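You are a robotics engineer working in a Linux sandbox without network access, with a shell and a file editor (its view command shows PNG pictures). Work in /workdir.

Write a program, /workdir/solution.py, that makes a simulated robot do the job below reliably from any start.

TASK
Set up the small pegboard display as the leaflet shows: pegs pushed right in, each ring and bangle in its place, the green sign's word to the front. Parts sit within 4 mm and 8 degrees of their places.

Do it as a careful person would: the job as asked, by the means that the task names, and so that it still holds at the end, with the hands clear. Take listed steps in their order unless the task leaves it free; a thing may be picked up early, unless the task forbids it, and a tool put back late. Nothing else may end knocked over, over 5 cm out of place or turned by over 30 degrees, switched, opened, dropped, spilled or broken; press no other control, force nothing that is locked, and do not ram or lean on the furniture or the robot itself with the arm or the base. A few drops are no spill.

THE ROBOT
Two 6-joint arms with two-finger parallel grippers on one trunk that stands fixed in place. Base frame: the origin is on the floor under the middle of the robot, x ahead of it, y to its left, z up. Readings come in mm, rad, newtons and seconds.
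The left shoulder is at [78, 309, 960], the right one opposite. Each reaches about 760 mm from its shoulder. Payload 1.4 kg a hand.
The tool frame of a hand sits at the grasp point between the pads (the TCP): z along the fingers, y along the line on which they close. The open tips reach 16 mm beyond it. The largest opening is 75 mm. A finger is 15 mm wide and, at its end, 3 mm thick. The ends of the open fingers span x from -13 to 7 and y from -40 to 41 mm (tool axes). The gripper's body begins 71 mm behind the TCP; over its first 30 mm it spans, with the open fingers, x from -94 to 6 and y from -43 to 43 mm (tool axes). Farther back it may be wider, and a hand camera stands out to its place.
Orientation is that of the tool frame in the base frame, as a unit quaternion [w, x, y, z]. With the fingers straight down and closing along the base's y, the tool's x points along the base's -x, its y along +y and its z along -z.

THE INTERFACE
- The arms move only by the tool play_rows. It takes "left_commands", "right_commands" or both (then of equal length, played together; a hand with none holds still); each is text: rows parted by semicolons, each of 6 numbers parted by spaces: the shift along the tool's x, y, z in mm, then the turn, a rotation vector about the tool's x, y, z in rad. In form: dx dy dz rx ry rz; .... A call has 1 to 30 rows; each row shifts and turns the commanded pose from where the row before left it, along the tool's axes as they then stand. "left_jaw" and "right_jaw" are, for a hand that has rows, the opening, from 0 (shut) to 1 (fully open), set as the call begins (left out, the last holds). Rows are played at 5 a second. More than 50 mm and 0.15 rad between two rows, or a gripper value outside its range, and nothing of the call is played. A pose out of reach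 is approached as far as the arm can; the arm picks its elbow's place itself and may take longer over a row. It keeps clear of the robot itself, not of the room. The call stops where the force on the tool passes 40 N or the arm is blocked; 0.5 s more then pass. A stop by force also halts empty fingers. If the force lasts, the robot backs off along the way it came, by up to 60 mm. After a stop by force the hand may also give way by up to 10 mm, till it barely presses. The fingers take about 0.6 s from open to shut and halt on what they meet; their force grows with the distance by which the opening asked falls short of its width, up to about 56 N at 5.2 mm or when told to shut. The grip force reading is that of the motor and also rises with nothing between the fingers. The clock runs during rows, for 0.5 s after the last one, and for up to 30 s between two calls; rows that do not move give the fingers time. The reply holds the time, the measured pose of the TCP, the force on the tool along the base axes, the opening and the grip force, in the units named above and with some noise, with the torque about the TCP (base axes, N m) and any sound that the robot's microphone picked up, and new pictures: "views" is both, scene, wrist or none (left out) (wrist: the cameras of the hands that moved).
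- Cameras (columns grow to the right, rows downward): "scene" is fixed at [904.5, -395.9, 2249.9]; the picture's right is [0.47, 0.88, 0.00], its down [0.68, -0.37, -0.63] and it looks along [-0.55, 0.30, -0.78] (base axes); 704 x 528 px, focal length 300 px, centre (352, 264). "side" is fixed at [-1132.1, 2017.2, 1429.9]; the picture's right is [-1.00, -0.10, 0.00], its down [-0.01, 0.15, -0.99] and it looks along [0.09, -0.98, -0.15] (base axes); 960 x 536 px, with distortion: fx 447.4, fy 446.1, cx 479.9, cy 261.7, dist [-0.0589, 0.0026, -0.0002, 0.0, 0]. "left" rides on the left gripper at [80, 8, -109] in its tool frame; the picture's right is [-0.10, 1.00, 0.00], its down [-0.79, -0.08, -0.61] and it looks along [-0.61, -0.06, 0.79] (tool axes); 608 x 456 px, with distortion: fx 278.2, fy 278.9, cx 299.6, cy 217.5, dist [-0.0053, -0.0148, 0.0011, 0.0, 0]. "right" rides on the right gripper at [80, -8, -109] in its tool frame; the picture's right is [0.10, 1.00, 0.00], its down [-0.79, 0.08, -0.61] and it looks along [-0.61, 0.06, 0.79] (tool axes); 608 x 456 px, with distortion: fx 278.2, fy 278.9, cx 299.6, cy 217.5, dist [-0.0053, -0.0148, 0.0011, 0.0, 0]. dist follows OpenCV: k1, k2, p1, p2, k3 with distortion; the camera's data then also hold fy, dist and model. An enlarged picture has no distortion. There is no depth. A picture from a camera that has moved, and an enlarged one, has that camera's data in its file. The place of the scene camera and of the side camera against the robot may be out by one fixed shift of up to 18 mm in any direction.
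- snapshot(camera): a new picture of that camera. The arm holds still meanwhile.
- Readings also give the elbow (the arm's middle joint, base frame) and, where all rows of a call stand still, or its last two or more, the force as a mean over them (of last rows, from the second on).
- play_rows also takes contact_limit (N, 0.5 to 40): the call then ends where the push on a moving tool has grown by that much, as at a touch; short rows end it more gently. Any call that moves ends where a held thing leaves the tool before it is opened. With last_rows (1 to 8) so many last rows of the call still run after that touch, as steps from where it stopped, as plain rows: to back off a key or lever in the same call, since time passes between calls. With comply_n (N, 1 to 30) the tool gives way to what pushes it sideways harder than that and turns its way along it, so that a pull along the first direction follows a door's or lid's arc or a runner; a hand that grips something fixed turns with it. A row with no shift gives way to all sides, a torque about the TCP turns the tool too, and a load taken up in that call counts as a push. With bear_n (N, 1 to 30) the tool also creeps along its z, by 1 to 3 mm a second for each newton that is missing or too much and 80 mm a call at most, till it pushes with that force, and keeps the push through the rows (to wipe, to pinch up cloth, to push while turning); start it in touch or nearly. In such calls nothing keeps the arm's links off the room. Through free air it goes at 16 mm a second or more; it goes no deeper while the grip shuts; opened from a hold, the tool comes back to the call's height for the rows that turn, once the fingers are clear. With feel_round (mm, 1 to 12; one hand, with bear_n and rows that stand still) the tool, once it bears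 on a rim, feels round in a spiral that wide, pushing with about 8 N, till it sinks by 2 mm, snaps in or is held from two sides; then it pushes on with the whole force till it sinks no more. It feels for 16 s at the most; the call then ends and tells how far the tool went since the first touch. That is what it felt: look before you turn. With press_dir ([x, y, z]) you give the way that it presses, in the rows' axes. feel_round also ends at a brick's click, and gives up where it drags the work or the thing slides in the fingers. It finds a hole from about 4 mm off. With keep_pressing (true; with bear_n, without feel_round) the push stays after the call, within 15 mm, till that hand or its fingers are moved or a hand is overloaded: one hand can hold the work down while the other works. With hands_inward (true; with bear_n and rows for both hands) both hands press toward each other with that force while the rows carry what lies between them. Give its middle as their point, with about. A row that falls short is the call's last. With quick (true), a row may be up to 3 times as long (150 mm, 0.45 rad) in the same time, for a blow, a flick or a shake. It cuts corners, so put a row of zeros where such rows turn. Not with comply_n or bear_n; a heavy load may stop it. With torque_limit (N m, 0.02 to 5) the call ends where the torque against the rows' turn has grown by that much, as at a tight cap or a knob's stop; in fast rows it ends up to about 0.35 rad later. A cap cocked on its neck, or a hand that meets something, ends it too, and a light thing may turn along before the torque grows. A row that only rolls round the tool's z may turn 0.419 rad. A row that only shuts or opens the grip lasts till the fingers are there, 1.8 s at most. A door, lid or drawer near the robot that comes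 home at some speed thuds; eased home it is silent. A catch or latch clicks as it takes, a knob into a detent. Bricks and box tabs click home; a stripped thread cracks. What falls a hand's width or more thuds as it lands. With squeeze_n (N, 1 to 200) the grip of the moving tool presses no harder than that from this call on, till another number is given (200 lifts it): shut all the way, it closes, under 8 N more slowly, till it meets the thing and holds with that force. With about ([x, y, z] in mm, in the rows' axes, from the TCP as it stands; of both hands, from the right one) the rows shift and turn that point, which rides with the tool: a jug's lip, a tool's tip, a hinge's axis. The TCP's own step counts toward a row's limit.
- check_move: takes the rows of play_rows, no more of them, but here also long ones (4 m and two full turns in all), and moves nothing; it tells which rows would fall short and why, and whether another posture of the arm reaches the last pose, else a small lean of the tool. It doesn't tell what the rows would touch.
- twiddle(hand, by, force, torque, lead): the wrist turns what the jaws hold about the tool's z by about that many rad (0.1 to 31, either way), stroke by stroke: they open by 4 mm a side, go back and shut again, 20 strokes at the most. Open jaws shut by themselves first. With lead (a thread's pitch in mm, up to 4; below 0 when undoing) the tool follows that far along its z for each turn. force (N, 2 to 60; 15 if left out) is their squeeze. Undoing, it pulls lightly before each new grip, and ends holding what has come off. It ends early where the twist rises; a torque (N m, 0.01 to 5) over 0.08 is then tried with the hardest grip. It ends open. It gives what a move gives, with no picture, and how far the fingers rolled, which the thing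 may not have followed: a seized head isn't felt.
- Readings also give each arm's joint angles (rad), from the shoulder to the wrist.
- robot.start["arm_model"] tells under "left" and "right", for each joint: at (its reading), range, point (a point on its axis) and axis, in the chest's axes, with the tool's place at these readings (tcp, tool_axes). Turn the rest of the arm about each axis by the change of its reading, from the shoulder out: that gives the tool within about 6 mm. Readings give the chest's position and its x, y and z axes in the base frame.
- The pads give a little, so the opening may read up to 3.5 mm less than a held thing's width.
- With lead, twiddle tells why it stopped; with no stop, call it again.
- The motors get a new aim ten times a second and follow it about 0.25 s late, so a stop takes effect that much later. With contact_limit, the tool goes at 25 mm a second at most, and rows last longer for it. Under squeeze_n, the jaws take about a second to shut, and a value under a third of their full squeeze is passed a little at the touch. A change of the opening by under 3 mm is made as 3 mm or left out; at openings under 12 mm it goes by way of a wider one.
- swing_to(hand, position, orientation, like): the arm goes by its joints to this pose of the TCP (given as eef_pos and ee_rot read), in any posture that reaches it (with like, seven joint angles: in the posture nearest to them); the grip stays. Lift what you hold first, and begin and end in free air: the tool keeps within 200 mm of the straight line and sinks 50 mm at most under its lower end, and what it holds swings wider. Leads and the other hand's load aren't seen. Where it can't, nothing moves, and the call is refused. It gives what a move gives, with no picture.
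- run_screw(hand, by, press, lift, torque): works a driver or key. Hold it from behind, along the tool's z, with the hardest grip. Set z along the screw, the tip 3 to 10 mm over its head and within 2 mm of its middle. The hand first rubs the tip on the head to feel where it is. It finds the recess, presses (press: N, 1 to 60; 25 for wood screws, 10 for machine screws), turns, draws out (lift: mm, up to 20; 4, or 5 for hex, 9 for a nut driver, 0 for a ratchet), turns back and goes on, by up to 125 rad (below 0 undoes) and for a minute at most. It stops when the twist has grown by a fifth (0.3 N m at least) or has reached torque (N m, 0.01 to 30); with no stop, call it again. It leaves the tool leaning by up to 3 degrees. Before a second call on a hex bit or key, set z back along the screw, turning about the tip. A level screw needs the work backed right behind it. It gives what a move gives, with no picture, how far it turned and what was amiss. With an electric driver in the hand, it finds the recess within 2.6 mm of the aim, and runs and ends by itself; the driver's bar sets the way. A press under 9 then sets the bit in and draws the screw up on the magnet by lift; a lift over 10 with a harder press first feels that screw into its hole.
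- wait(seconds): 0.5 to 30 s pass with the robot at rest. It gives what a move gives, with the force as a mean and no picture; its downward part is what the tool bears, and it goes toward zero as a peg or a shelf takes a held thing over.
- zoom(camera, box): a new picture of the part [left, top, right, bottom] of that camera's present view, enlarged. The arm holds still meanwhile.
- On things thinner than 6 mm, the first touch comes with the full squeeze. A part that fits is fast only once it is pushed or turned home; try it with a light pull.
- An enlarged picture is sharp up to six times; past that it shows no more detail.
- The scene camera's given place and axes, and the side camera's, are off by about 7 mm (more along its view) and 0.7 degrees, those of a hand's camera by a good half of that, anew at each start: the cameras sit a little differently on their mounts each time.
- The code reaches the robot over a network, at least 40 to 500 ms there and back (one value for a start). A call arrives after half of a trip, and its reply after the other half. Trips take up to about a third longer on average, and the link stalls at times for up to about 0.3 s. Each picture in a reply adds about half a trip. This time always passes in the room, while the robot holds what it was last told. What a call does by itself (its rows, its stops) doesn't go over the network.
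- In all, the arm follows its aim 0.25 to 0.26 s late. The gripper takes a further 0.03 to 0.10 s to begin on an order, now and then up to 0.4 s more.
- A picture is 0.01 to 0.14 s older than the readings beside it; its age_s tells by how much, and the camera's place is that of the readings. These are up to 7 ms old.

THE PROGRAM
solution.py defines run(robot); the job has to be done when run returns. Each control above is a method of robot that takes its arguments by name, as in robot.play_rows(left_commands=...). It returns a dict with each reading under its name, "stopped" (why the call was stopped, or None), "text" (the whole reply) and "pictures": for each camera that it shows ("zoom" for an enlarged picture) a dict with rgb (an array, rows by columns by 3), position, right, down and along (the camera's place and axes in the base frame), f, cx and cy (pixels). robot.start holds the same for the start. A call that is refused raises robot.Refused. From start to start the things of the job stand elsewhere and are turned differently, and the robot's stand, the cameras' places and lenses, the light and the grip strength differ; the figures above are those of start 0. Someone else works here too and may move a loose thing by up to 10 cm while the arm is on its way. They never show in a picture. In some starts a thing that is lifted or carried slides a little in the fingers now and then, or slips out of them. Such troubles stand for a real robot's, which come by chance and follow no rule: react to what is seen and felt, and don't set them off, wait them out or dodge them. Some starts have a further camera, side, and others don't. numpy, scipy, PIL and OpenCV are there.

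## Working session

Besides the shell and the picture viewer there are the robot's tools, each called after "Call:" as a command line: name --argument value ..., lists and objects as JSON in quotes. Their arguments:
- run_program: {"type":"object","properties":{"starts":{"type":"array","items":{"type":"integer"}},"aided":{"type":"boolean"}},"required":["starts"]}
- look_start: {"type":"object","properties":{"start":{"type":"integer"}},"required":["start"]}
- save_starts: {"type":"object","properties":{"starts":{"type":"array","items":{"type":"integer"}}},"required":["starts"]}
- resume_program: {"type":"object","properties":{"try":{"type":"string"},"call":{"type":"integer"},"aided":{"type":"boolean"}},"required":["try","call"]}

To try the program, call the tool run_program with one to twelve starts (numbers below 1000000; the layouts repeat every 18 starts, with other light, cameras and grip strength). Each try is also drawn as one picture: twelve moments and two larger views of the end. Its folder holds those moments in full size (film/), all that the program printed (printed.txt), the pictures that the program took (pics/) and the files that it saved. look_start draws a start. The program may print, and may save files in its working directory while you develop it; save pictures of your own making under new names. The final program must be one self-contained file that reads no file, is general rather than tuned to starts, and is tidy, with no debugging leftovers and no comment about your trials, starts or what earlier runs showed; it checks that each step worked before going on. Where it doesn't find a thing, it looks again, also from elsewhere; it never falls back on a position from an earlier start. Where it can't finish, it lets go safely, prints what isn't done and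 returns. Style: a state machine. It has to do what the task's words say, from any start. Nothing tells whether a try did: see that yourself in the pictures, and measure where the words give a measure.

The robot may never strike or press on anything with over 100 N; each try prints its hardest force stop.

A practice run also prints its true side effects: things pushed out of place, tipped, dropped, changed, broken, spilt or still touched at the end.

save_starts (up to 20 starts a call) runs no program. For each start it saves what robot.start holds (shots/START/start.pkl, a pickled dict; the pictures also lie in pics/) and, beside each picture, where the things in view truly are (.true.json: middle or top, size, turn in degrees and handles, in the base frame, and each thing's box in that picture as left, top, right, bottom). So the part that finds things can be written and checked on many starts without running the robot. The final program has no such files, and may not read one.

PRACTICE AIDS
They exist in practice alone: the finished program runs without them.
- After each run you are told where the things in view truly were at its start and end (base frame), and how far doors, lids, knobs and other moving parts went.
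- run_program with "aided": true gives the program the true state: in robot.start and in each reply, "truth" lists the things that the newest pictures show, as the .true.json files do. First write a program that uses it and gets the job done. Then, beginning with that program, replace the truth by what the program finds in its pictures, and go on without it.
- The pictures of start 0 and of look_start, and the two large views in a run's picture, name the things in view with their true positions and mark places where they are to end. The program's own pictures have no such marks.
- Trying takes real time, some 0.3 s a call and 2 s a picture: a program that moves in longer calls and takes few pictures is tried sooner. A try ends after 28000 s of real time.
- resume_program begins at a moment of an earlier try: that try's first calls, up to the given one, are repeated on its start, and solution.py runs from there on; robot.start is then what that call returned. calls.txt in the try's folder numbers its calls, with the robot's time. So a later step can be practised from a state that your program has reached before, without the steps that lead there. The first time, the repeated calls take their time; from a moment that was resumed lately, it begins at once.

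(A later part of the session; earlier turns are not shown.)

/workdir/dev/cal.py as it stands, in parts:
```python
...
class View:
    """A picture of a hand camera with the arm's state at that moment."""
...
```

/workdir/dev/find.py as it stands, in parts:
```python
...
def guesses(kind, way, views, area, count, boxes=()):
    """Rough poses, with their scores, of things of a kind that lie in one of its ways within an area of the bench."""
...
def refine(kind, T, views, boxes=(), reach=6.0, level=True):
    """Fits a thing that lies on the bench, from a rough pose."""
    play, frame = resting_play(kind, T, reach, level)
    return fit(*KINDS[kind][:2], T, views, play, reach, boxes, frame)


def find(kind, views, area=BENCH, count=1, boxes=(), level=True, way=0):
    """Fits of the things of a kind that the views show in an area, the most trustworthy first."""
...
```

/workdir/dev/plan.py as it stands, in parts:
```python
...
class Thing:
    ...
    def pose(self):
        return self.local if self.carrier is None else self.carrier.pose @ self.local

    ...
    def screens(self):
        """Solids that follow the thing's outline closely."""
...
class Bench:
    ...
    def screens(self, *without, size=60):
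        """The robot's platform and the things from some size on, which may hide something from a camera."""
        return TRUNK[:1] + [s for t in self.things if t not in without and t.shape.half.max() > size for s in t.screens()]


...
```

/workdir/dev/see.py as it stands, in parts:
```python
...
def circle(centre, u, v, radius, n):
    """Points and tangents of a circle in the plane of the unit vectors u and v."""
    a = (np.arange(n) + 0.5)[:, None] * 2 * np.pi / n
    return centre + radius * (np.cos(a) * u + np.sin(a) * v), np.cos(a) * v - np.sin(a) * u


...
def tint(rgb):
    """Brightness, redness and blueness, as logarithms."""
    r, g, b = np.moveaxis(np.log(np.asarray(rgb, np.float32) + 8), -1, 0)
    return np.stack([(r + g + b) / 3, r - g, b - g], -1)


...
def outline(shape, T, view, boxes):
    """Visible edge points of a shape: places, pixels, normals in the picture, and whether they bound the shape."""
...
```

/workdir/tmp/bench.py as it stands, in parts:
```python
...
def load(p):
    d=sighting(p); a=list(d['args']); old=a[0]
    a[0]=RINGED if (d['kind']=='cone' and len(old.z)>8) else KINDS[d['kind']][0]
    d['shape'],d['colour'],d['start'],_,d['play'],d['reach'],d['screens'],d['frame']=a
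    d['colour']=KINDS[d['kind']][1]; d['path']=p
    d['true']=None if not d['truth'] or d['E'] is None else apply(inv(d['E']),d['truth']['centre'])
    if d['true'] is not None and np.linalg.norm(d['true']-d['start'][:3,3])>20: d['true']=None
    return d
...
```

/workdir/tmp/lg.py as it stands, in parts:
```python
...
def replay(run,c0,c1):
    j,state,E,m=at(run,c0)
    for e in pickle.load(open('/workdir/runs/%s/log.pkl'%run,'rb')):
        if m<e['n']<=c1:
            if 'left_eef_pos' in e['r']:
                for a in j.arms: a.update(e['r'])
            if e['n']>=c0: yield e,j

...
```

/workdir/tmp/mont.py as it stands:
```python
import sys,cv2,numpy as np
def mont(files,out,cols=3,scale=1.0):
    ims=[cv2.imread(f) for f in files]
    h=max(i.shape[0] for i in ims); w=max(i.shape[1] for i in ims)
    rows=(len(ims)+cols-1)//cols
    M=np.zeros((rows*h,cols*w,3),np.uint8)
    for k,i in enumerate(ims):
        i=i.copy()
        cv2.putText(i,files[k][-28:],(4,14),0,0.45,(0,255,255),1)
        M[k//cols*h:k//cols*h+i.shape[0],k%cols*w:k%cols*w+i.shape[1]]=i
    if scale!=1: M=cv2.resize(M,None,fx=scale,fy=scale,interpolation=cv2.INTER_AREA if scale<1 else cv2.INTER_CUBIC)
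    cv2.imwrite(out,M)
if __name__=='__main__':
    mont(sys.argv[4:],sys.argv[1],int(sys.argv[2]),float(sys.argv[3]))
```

```bash
cd /workdir; cat tmp/ed.py tmp/full.sh tmp/res.sh tmp/build.py; cat tmp/dry.py; cat dev/rec.py
```

```text
def sub(f,*pairs):
    p='/workdir/dev/'+f; s=open(p).read()
    for a,b in zip(pairs[::2],pairs[1::2]):
        assert s.count(a)==1,(s.count(a),a)
        s=s.replace(a,b)
    open(p,'w').write(s)
def cut(f,a,b,new):
    p='/workdir/dev/'+f; s=open(p).read(); i=s.index(a); j=s.index(b,i+1) if b else len(s)
    open(p,'w').write(s[:i]+new+s[j:])
#!/bin/bash
# usage: full.sh 'stop expression'
cat > /workdir/solution.py <<EOT
import sys; sys.path.insert(0,'/workdir/dev')
from dbg import *
def run(robot):
    begin(robot,lambda j,s: $1)
EOT
#!/bin/bash
# usage: res.sh folder call 'stop expression' ['before statement']
cat > /workdir/solution.py <<EOT
import sys; sys.path.insert(0,'/workdir/dev')
from dbg import *
def before(j):
    ${4:-pass}
def run(robot):
    resume(robot,'$1',$2,lambda j,s: $3,before)
EOT
import re,sys
head='''"""Sets up the pegboard display as the leaflet shows.

Both hand cameras first survey the bench. From these pictures the program finds the arms' true kinematics and all
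parts of the kit. A state machine then takes the parts through the leaflet's steps. Each part is looked at before it
is taken, in the hand, over its place and after it has been let go; what is amiss is searched for or done again.
"""
from collections import Counter
from contextlib import suppress
from enum import Enum, auto

'''
parts=[open('/workdir/dev/core.py').read().rstrip()+'\n']
for m in ('cal','see','find','plan','act','job'):
    parts.append(open('/workdir/dev/%s.py'%m).read().split('#BEGIN\n',1)[1].rstrip()+'\n')
open(sys.argv[1] if len(sys.argv)>1 else '/workdir/solution.py','w').write(head+''.join(parts))
"dry run: ideal fake robot, perfect perception"
from ow import *
import job,act,core,traceback
from job import *
def send(s,commands,**o):
    COUNT[0]+=1
    commands=np.clip(commands,LOW+.004,HIGH-.004)
    s.rows(commands); q=commands[-1]; before=s.read
    r=q-s.bias-s.effort(q)/STIFFNESS; d=r-s.read; s.read=s.read+np.sign(d)*np.maximum(np.abs(d)-BAND,0)
    s.way=np.clip(s.way+(s.read-before)/.003,-1,1)
    if 'jaw' in o: s.gap=o['jaw']
    return True
COUNT=[0,0]
Arm.send=send
class Pic:
    def corrected(s,by): return s
def pic(arm,points=None): COUNT[1]+=1; return Pic()
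for m in(job,act): m.picture=pic; m.sight=m.track=lambda *a,**k:True
def holds(arm,grip): arm.gap=grip.width; return True
job.holds=act.holds=holds
job.seat_peg=lambda bench,arm,peg,place: move(arm,place()@shift(z=-3)@inv(peg.local))
_un=job.unload
def unl(a): J.last=a.q[2]; _un(a)
job.unload=unl
class J(Job):
    def __init__(s,L):
        b,A,_=world(L%18); arms=iter(A); job.Arm=lambda r,n:next(arms); Job.__init__(s,None); job.Arm=Arm
        s.bench=b; s.steps=leaflet(b); s.log=[]; s.rnd=np.random.default_rng(L)
        for a in A: a.base=shift(*s.rnd.normal(0,4,3)*(L>17))@a.base
        for a in s.arms: a.read=a.to_read(parked(a)); a.command=forward(a.stand,a.read)
    def enter(s,state):
        t=time.time()
        try: n=getattr(s,state.name.lower())()
        except Trouble as e:
            s.log.append('TROUBLE %s %s: %s @%s'%(state.name,s.step and s.step.thing.kind,e,[f.name for f in traceback.extract_tb(e.__traceback__)][1:])); pickle.dump((s.__dict__,state),open('dry%d.pkl'%L,'wb'))
            if s.step is None: return None
            th=s.step.thing
            if s.aside is not None or state in(State.PREPARE,State.SLIDE): return None
            for a in s.arms: unload(a); s.exits[a]=[]; a.read=a.to_read(parked(a)); a.command=forward(a.stand,a.read)
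            th.put(s.step.place,s.step.host); s.step.done=True; return State.CHOOSE
        th=s.step.thing if s.step else None; r=s.rnd.uniform(-1,1,6)
        if state in(State.PICK,State.HAND_OVER) and th.holder:
            k={'bangle':(3,1,3,4,4,2),'peg':(1,.3,1,2,4,0)}.get(th.family,(1.5,.3,1.5,1,2,1))*r
            th.local=pose(rot(np.radians(k[3:])),k[:3])@th.local
        if state is State.PLACE and th.kind=='board' and s.goal.final: s.bench.foot.put(s.bench.foot.pose@shift(-8+5*r[0],(6+5*r[1])*side_of(s.bench.foot.pose))@turn("z",(1.2+1.5*r[2])*side_of(s.bench.foot.pose)))
        if state is State.SLIDE: s.bench.foot.put(s.bench.foot.pose@shift(3*r[0],3*r[1])@turn('z',r[2]))
        if state is State.PLACE and s.goal.final and th.kind in('ring','cone','sign','board'): s.log.append('q%.1f'%s.last)
        if state is State.PICK and th.holder: s.log.append('| %s%s:%s%d'%('~' if s.aside is not None else '',th.kind,th.holder.name[0],GRIPS[th.family].index(th.grip)))
        if state is State.HAND_OVER: s.log.append('>')
        if state is State.SLIDE: s.log.append('slide%s'%spot_of(s.bench.foot.pose).round().tolist())
        if state is State.PLACE and not s.goal.final: s.log.append('rest%s'%th.pose[:2,3].round().astype(int).tolist())
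        if time.time()-t>15: s.log.append('(%s %.0fs)'%(state.name,time.time()-t))
        if len(s.log)>150: return None
        return n
for L in map(int,sys.argv[1:]):
    t0=time.time(); COUNT[:]=0,0; j=J(L)
    try: j.run(State.PREPARE)
    except Exception: traceback.print_exc()
    print('L%d'%L,' '.join(j.log).replace('TROUBLE','\n   TROUBLE'),COUNT,'%.0fs'%(time.time()-t0),flush=True)
"development only: logs calls and saves state"
import pickle, time, io, numpy as np
np.set_printoptions(precision=2,suppress=True,linewidth=200)
class Rec:
    def __init__(s,robot):
        s.robot=robot; s.start=robot.start; s.Refused=robot.Refused; s.log=[]; s.n=0; s.truth=robot.start.get('truth')
    def __getattr__(s,name):
        if name.startswith('__'): raise AttributeError(name)
        f=getattr(s.robot,name)
        def g(**kw):
            s.n+=1; r=f(**kw)
            if r.get('truth'): s.truth=r['truth']
            s.log.append(dict(n=s.n,name=name,kw=kw,r={k:v for k,v in r.items() if k!='pictures'}))
            return r
        return g
    def save(s): pickle.dump(s.log,open('log.pkl','wb'))
    def mark(s,tag,state):
        class P(pickle.Pickler):
            def persistent_id(self,o): return 'robot' if o is s else None
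        with open('mark_%s.pkl'%tag,'wb') as f: P(f).dump((s.n,s.start,state))
        print('MARK',tag,s.n)
    def load(s,path):
        class U(pickle.Unpickler):
            def persistent_load(self,o): return s
        s.n,s.start,state=U(open(path,'rb')).load(); return state
```

```bash
cd /workdir; grep -n -m40 "" runs/064_start65/log.txt | cut -c1-200; grep -n "board" runs/064_start65/log.txt | head -30 | cut -c1-200
```

```text
1:[0] SURVEY  0s
2:[76] aligned 15 [1.23 0.76 2.29]
3:[76] foot [438.91  -5.48   5.81]
4:[76] PREPARE  342s
5:[76] SLIDE board 445s
6:[80]   sight foot   sup 0.97/0.97 n 217 d [ 0.6 -3.  -1.3] [ 0.1 -0.1 -0.2] err [ 1.1 -3.1 -1.4]
7:[83]   sight foot   sup 0.98/0.99 n 216 d [ 0.5 -1.8  0.3] [ 0. -0.  0.] err [ 1.6 -4.8 -1.2]
8:[87]   settle 0.88 in 3
9:[89]   grip left 61.1
10:[95]   sight foot   sup 0.98/0.97 n 214 d [-1.   0.4 -1.3] [ 0.1  0.2 -0.3] err [ 1.  -3.8 -1.3]
11:[95]   foot [473.55  -3.22  11.67] goal [476.    -5.48  12.  ]
12:[95] PREPARE board 477s
13:[95] CHOOSE board 479s
14:[95] PICK board 479s
15:[99]   sight board  FAILED sup 0.04/0.72 n 78 d [0.5 0.3 0.1] [-0.3 -0.1 -0.2] err [ 1.2 -0.3  1.5]
16:[99]   TROUBLE the board is not where it was ['pick', 'approach']
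17:[99] RECOVER board 485s
18:[100] SEARCH board 486s
19:[136]   TROUBLE the board is not where it was ['search']
20:[136] RECOVER board 568s
21:[136] SEARCH board 568s
22:[174]   TROUBLE the board is not where it was ['search']
23:[174] RECOVER board 650s
24:[174] SEARCH board 650s
25:[211] CHOOSE board 734s
26:[211] PICK board 734s
27:[215]   sight board   sup 0.76/0.80 n 220 d [ 0.3  2.2 -0.9] [ 0.6 -0.2  0. ] err [1.8 1.4 1.2]
28:[218]   sight board   sup 0.08/0.97 n 227 d [0.3 1.1 0. ] [ 0.7 -0.2 -0.1] err [2.1 2.6 1.2]
29:[220]   settle 0.32 in 1
30:[221]   grip left 17.8
31:[223]   by left 2
32:[223] CARRY board 753s
33:[225] PLACE board 755s
34:[229]   sight foot   sup 0.98/0.99 n 155 d [-0.3  6.3  0.3] [ 0.2 -0.4  0.5] err [ 0.5  2.5 -1. ]
35:[229]   sight board held  sup 0.91/0.95 n 409 d [ 1.5 -0.5 -2.6] [ 0.3  0.2 -0.6] err [ 0.3  0.9 -0. ]
36:[232]   sight foot   sup 0.90/0.95 n 220 d [ 0.  -1.5  0.2] [ 0.4 -0.   0.4] err [ 0.6  1.  -0.8]
37:[232]   sight board held  sup 0.89/0.94 n 482 d [-0.7 -1.   0.3] [ 0.1 -0.   0.1] err [0.8 1.  0.1]
38:[235]   settle 1.09 in 2
39:[251] CHECK board 817s
40:[253]   sight foot   sup 0.96/0.97 n 155 d [-6.7  3.1 -0. ] [0.  0.  1.1] err [ 1.8  1.  -0.8]
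5:[76] SLIDE board 445s
12:[95] PREPARE board 477s
13:[95] CHOOSE board 479s
14:[95] PICK board 479s
15:[99]   sight board  FAILED sup 0.04/0.72 n 78 d [0.5 0.3 0.1] [-0.3 -0.1 -0.2] err [ 1.2 -0.3  1.5]
16:[99]   TROUBLE the board is not where it was ['pick', 'approach']
17:[99] RECOVER board 485s
18:[100] SEARCH board 486s
19:[136]   TROUBLE the board is not where it was ['search']
20:[136] RECOVER board 568s
21:[136] SEARCH board 568s
22:[174]   TROUBLE the board is not where it was ['search']
23:[174] RECOVER board 650s
24:[174] SEARCH board 650s
25:[211] CHOOSE board 734s
26:[211] PICK board 734s
27:[215]   sight board   sup 0.76/0.80 n 220 d [ 0.3  2.2 -0.9] [ 0.6 -0.2  0. ] err [1.8 1.4 1.2]
28:[218]   sight board   sup 0.08/0.97 n 227 d [0.3 1.1 0. ] [ 0.7 -0.2 -0.1] err [2.1 2.6 1.2]
32:[223] CARRY board 753s
33:[225] PLACE board 755s
35:[229]   sight board held  sup 0.91/0.95 n 409 d [ 1.5 -0.5 -2.6] [ 0.3  0.2 -0.6] err [ 0.3  0.9 -0. ]
37:[232]   sight board held  sup 0.89/0.94 n 482 d [-0.7 -1.   0.3] [ 0.1 -0.   0.1] err [0.8 1.  0.1]
39:[251] CHECK board 817s
41:[253]   sight board   sup 0.94/0.94 n 471 d [-0.4  0.   0.6] [-0.4  0.3 -0.5] err [ 1.1  0.8 -0.7]
43:[253] CHOOSE board 818s
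60:[289]   sight board   sup 0.97/0.97 n 138 d [ 0.1 -2.7  0.6] [-0.3  0.1 -0.1] err [ 1.4 -2.  -0. ]
62:[292]   sight board   sup 0.97/0.97 n 133 d [ 0.7  1.  -0.3] [-0.  -0.   0.1] err [ 2.1 -1.  -0.3]
64:[295]   sight board   sup 0.99/0.99 n 185 d [ 0.1  0.3 -0. ] [ 0.  -0.   0.1] err [ 2.1 -0.7 -0.4]
67:[303]   sight board   sup 0.98/0.98 n 188 d [-0.3 -0.7  0.2] [ 0.   0.  -0.2] err [ 1.8 -1.4  0.8]
70:[306]   sight board   sup 0.97/0.97 n 191 d [ 0.5  0.5 -0. ] [-0.  0.  0.] err [ 2.3 -0.9  0.8]
```

```bash
cd /workdir; ls runs/064_start65/pics | sed -n 20,60p | tr '\n' ' '; python tmp/mont.py tmp/m.jpg 3 0.8 runs/064_start65/s0099.jpg runs/064_start65/s0215.jpg runs/064_start65/s0218.jpg; cat tmp/lg.py; cat dev/cal.py | sed -n 1,90p
```

```text
026_right.png 029_right.json 029_right.png 033_right.json 033_right.png 037_right.json 037_right.png 040_right.json 040_right.png 044_right.json 044_right.png 048_right.json 048_right.png 053_left.json 053_left.png 056_left.json 056_left.png 060_left.json 060_left.png 064_left.json 064_left.png 068_left.json 068_left.png 072_left.json 072_left.png 076_left.json 076_left.png 079_left.json 079_left.png 083_left.json 083_left.png 086_left.json 086_left.png 090_left.json 090_left.png 094_left.json 094_left.png 1002_zoom.json 1002_zoom.png 100_left.json 100_left.png "offline access to a run: job state at a mark and arm poses at calls"
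import sys; sys.path.insert(0,'/workdir/dev')
from dbg import *
import os
def at(run,call):
    f='/workdir/runs/'+run
    m=max(int(x[:-4]) for x in os.listdir(f+'/marks') if int(x[:-4])<=call)
    j,state,E,start=unmark(f,m); return j,state,E,m
def replay(run,c0,c1):
    j,state,E,m=at(run,c0)
    for e in pickle.load(open('/workdir/runs/%s/log.pkl'%run,'rb')):
        if m<e['n']<=c1:
            if 'left_eef_pos' in e['r']:
                for a in j.arms: a.update(e['r'])
            if e['n']>=c0: yield e,j

def sighting(path):
    d=pickle.load(open(path,'rb')); v=d['view']; v.rgb=cv2.imdecode(v.rgb,1); v.open=v.free(); return d
def views_of(run):
    f='/workdir/runs/'+run; log=pickle.load(open(f+'/log.pkl','rb')); pics=sorted(glob.glob(f+'/pics/*.json'),key=lambda p:int(os.path.basename(p).split('_')[0]))
    shots=[e for e in log if e['name'] in('zoom','snapshot')]; out={}
    for e,p in zip(shots,pics[-len(shots):]):
        for e2,j in replay(run,e['n']-1,e['n']): pass
        d=json.load(open(p)); d['rgb']=cv2.imread(p[:-4]+'png')[...,::-1]
        out[e['n']]=View(next(a for a in j.arms if a.name==e['kw']['camera']),d),j
    return out
from core import *
#BEGIN


# ---------------------------------------------------------------- pictures

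class View:
    """A picture of a hand camera with the arm's state at that moment."""

    def __init__(self, arm, picture):
        self.arm, self.read, self.way, self.gap = arm, arm.read, arm.way, arm.gap
        self.effort = arm.effort(arm.read)
        self.rgb = np.ascontiguousarray(picture["rgb"][..., :3])
        self.size = np.array(self.rgb.shape[1::-1])
        self.f = np.array([picture["f"], picture.get("fy", picture["f"])])
        self.centre = np.array([picture["cx"], picture["cy"]])
        self.dist = np.array(picture.get("dist", np.zeros(5)), float)
        self.wobble, self.blurs = np.zeros(6), {}
        self.place()
        self.open = self.free()

    def blurred(self, sigma):
        sigma = max(round(sigma * 2) / 2, 0.5)
        if sigma not in self.blurs:
            self.blurs = {sigma: cv2.GaussianBlur(self.rgb.astype(np.float32), (0, 0), sigma)}
        return self.blurs[sigma]

    def place(self):
        self.q = self.read + self.arm.error(self.read, self.way, self.effort) + self.wobble
        self.tool = forward(self.arm.base, self.q)
        self.pose = self.tool @ self.arm.mount
        self.eye = self.pose[:3, 3]

    def corrected(self, by):
        self.pose = by @ self.pose
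        self.eye = self.pose[:3, 3]
        return self

    def project(self, points):
        """Pixels of points in the base frame; points behind the camera land far outside."""
        local = (np.asarray(points) - self.eye) @ self.pose[:3, :3]
        x = local[..., :2] / np.maximum(local[..., 2:], 1e-3)
        r = np.minimum((x ** 2).sum(-1, keepdims=True), 2.5)
        k1, k2, p1, p2, _ = self.dist
        cross = 2 * x[..., :1] * x[..., 1:]
        x = x * (1 + k1 * r + k2 * r * r) + cross * [p1, p2] + (r + 2 * np.minimum(x * x, 2.5)) * [p2, p1]
        return x * self.f + self.centre

    def normalised(self, pixels):
        K = np.array([[self.f[0], 0, self.centre[0]], [0, self.f[1], self.centre[1]], [0, 0, 1]])
        return cv2.undistortPoints(np.reshape(pixels, (-1, 1, 2)).astype(float), K, self.dist)[:, 0]

    def rays(self, pixels):
        return unit(np.c_[self.normalised(pixels), np.ones(len(pixels))] @ self.pose[:3, :3].T)

    def on_plane(self, pixels, z):
        rays = self.rays(pixels)
        return self.eye + rays * ((z - self.eye[2]) / np.minimum(rays[:, 2], -1e-3))[:, None]

    def free(self, margin=(3, 1.5, 3)):
        """Mask of the pixels that the own gripper leaves free, with a margin (mm) along the tool's axes."""
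        mask = np.full(self.rgb.shape[:2], 255, np.uint8)
        half = self.gap / 2
        tip = [(6, 0, 16), (6, 3.5, 16), (-7, 0, 16), (-7, 3.5, 16)]
        neck = [(6, 0, -10), (6, 8, -10), (-21, 0, -10), (-21, 6, -10)]
        waist = [(6, 0, -34), (6, 14, -34), (-40, 0, -34), (-40, 10, -34)]
        root = [(6, 0, -52), (6, 22, -52), (-63, 0, -52), (-63, 18, -52), (6, 28, -71), (-94, 0, -60), (-94, 28, -71)]
        solids = [[(x, s * (half + y), z) for x, y, z in part] for s in (-1, 1)
                  for part in (tip + neck, neck + waist, waist + root)]
        solids.append([(x, y, z) for x in (6, -94) for y in (-half - 28, half + 28) for z in (-61, -78)])
        solids.append([(x, y, z) for x in (6, -94) for y in (-45, 45) for z in (-71, -105)])
        solids.append([(x, y, z) for x in (-12, -94) for y in (-34, 34) for z in (-91, -150)])
        for solid in solids:
            points = apply(self.tool, (np.array(solid)[:, None] + CORNERS * margin).reshape(-1, 3))
            hull = cv2.convexHull(np.clip(self.project(points), -2e4, 2e4).round().astype(np.int32))
            cv2.fillConvexPoly(mask, hull, 0)
        return mask

    def sample(self, image, points, border=0):
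        """Values of an image of this view at a grid of points in the base frame."""
        pixels = np.clip(self.project(points), -1e4, 1e4).astype(np.float32)
        return cv2.remap(image, pixels[..., 0], pixels[..., 1], cv2.INTER_LINEAR, borderValue=border)


def ground(x0, x1, y0, y1, step, z):
    x, y = np.meshgrid(np.arange(x0, x1, step), np.arange(y0, y1, step), indexing="ij")
    return np.stack([x, y, np.full(x.shape, float(z))], -1)


# ---------------------------------------------------------------- self-calibration
```

View /workdir/tmp/m.jpg

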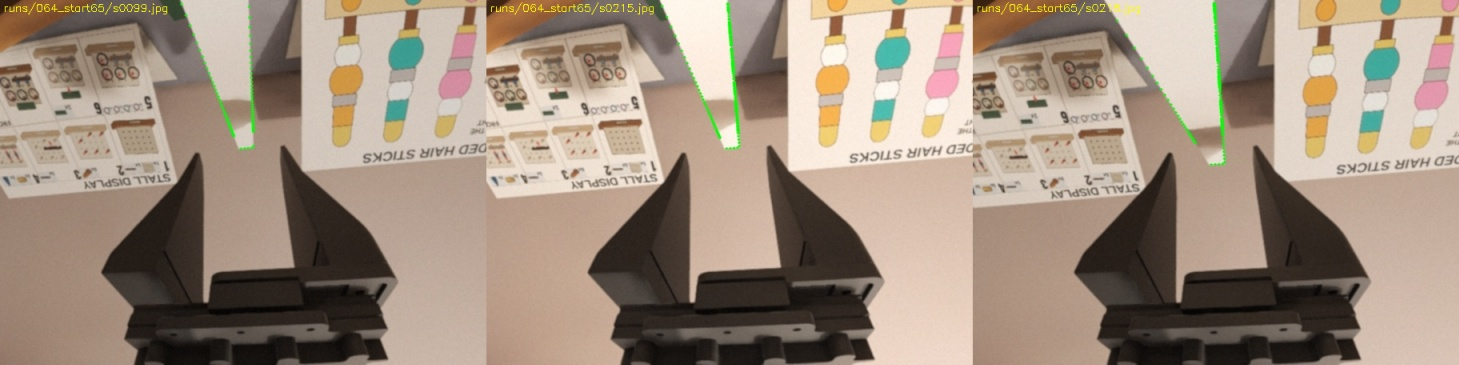

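```bash
cd /workdir/tmp; export OMP_NUM_THREADS=1 OPENBLAS_NUM_THREADS=1; cat > b1.py <<'EOF'
from lg import *
def views_in(run,c0,c1):
    f='/workdir/runs/'+run; log=pickle.load(open(f+'/log.pkl','rb')); pics=sorted(glob.glob(f+'/pics/*.json'),key=lambda p:int(os.path.basename(p).split('_')[0]))
    shots=[e for e in log if e['name'] in('zoom','snapshot')]; out={}
    for e,p in zip(shots,pics[-len(shots):]):
        if not c0<=e['n']<=c1: continue
        for e2,j in replay(run,e['n']-1,e['n']): pass
        d=json.load(open(p)); d['rgb']=cv2.imread(p[:-4]+'png')[...,::-1]
        out[e['n']]=View(next(a for a in j.arms if a.name==e['kw']['camera']),d),j
    return out
if __name__=='__main__':
    V=views_in('064_start65',99,136); print(list(V))
    v,j=V[99]; px=v.rgb[60,290]; print(px,tint(px)-v.arm.grey,v.arm.grey)
    b=j.bench; views=[V[k][0] for k in V if k>99]
    for k,v in enumerate(views): cv2.imwrite('o/v%d.jpg'%k,v.rgb[...,::-1])
    here=b.board.pose[:3,3]; near=tuple(here[[0,0,1,1]]+np.array([-1,1,-1,1])*260)
    for vs,area in((views[:3],near),(views,BENCH)):
        sc=b.screens(b.board)
        print([(round(s,2),T[:3,3].round()) for s,T in guesses('board',0,vs,area,3,sc)],b.board.pose[:3,3])
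        for f in find('board',vs,area,1,sc): print(f.pose[:3,3],f.support,f.edges,f.seen)
EOF
python b1.py; python mont.py m.jpg 4 0.5 o/v0.jpg o/v1.jpg o/v2.jpg o/v3.jpg
```

```text
[99, 103, 106, 110, 114, 117, 120, 123, 127, 130, 133, 136]
[214 201 191] [ 0.42 -0.01 -0.02] [ 4.93  0.07 -0.03]
[(0.38, array([591., 483., 865.])), (0.34, array([499., 493., 865.])), (0.32, array([417., 291., 865.]))] [408.68 290.98 866.37]
[411.44 293.25 867.21] 0.5027977617905676 0.5851318944844125 1251
[638.05 511.82 864.48] 0.256 0.258 500
[474.98 453.48 864.37] 0.11146838156484459 0.13612004287245444 933
[(0.32, array([412., 284., 865.])), (0.31, array([534., 420., 865.])), (0.23, array([488., 476., 865.]))] [408.68 290.98 866.37]
[409.81 290.71 866.89] 0.6328042328042328 0.773015873015873 1890
[496.85 394.36 865.03] 0.08034188034188035 0.10256410256410256 1170
[439.77 481.65 864.37] 0.0962962962962963 0.12486772486772486 945
```

```bash
cd /workdir/tmp; export OMP_NUM_THREADS=1 OPENBLAS_NUM_THREADS=1; cat > b2.py <<'EOF'
from b1 import *
V=views_in('064_start65',99,136); v,j=V[99]
b=j.bench; views=[V[k][0] for k in V if k>99]
here=b.board.pose[:3,3]; near=tuple(here[[0,0,1,1]]+np.array([-1,1,-1,1])*260)
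sc=b.screens(b.board)
for f in find('board',views[:3],near,1,sc):
    print(f.pose[:3,3],f.support,f.edges,f.seen)
    for k,v in enumerate(views[:3]):
        g=refine('board',f.pose,[v],sc,3.0); print('   ',g.pose[:3,3],round(g.support,2),round(g.edges,2),g.seen)
        if f.support>0.4:
            im=v.rgb[...,::-1].copy()
            for u in outline(BOARD,g.pose,v,sc)[1]: cv2.circle(im,(int(u[0]*8),int(u[1]*8)),8,(0,255,0),-1,cv2.LINE_AA,3)
            cv2.imwrite('o/v%d.jpg'%k,im)
EOF
python b2.py; python mont.py m.jpg 3 0.8 o/v0.jpg o/v1.jpg o/v2.jpg
```

```text
[411.44 293.25 867.21] 0.5027977617905676 0.5851318944844125 1251
    [411.41 293.41 867.08] 0.71 0.72 429
    [409.41 290.67 867.33] 0.81 0.84 384
    [409.16 291.64 866.08] 0.65 0.96 437
[638.05 511.82 864.48] 0.256 0.258 500
    [638.   511.93 864.48] 0.0 0.14 14
    [638.23 511.92 864.38] 0.29 0.29 236
    [638.11 512.17 864.48] 0.29 0.29 17
[474.98 453.48 864.37] 0.11146838156484459 0.13612004287245444 933
    [473.25 454.27 863.71] 0.02 0.08 205
    [475.29 453.93 864.28] 0.17 0.18 556
    [474.29 454.49 863.91] 0.06 0.12 176
```

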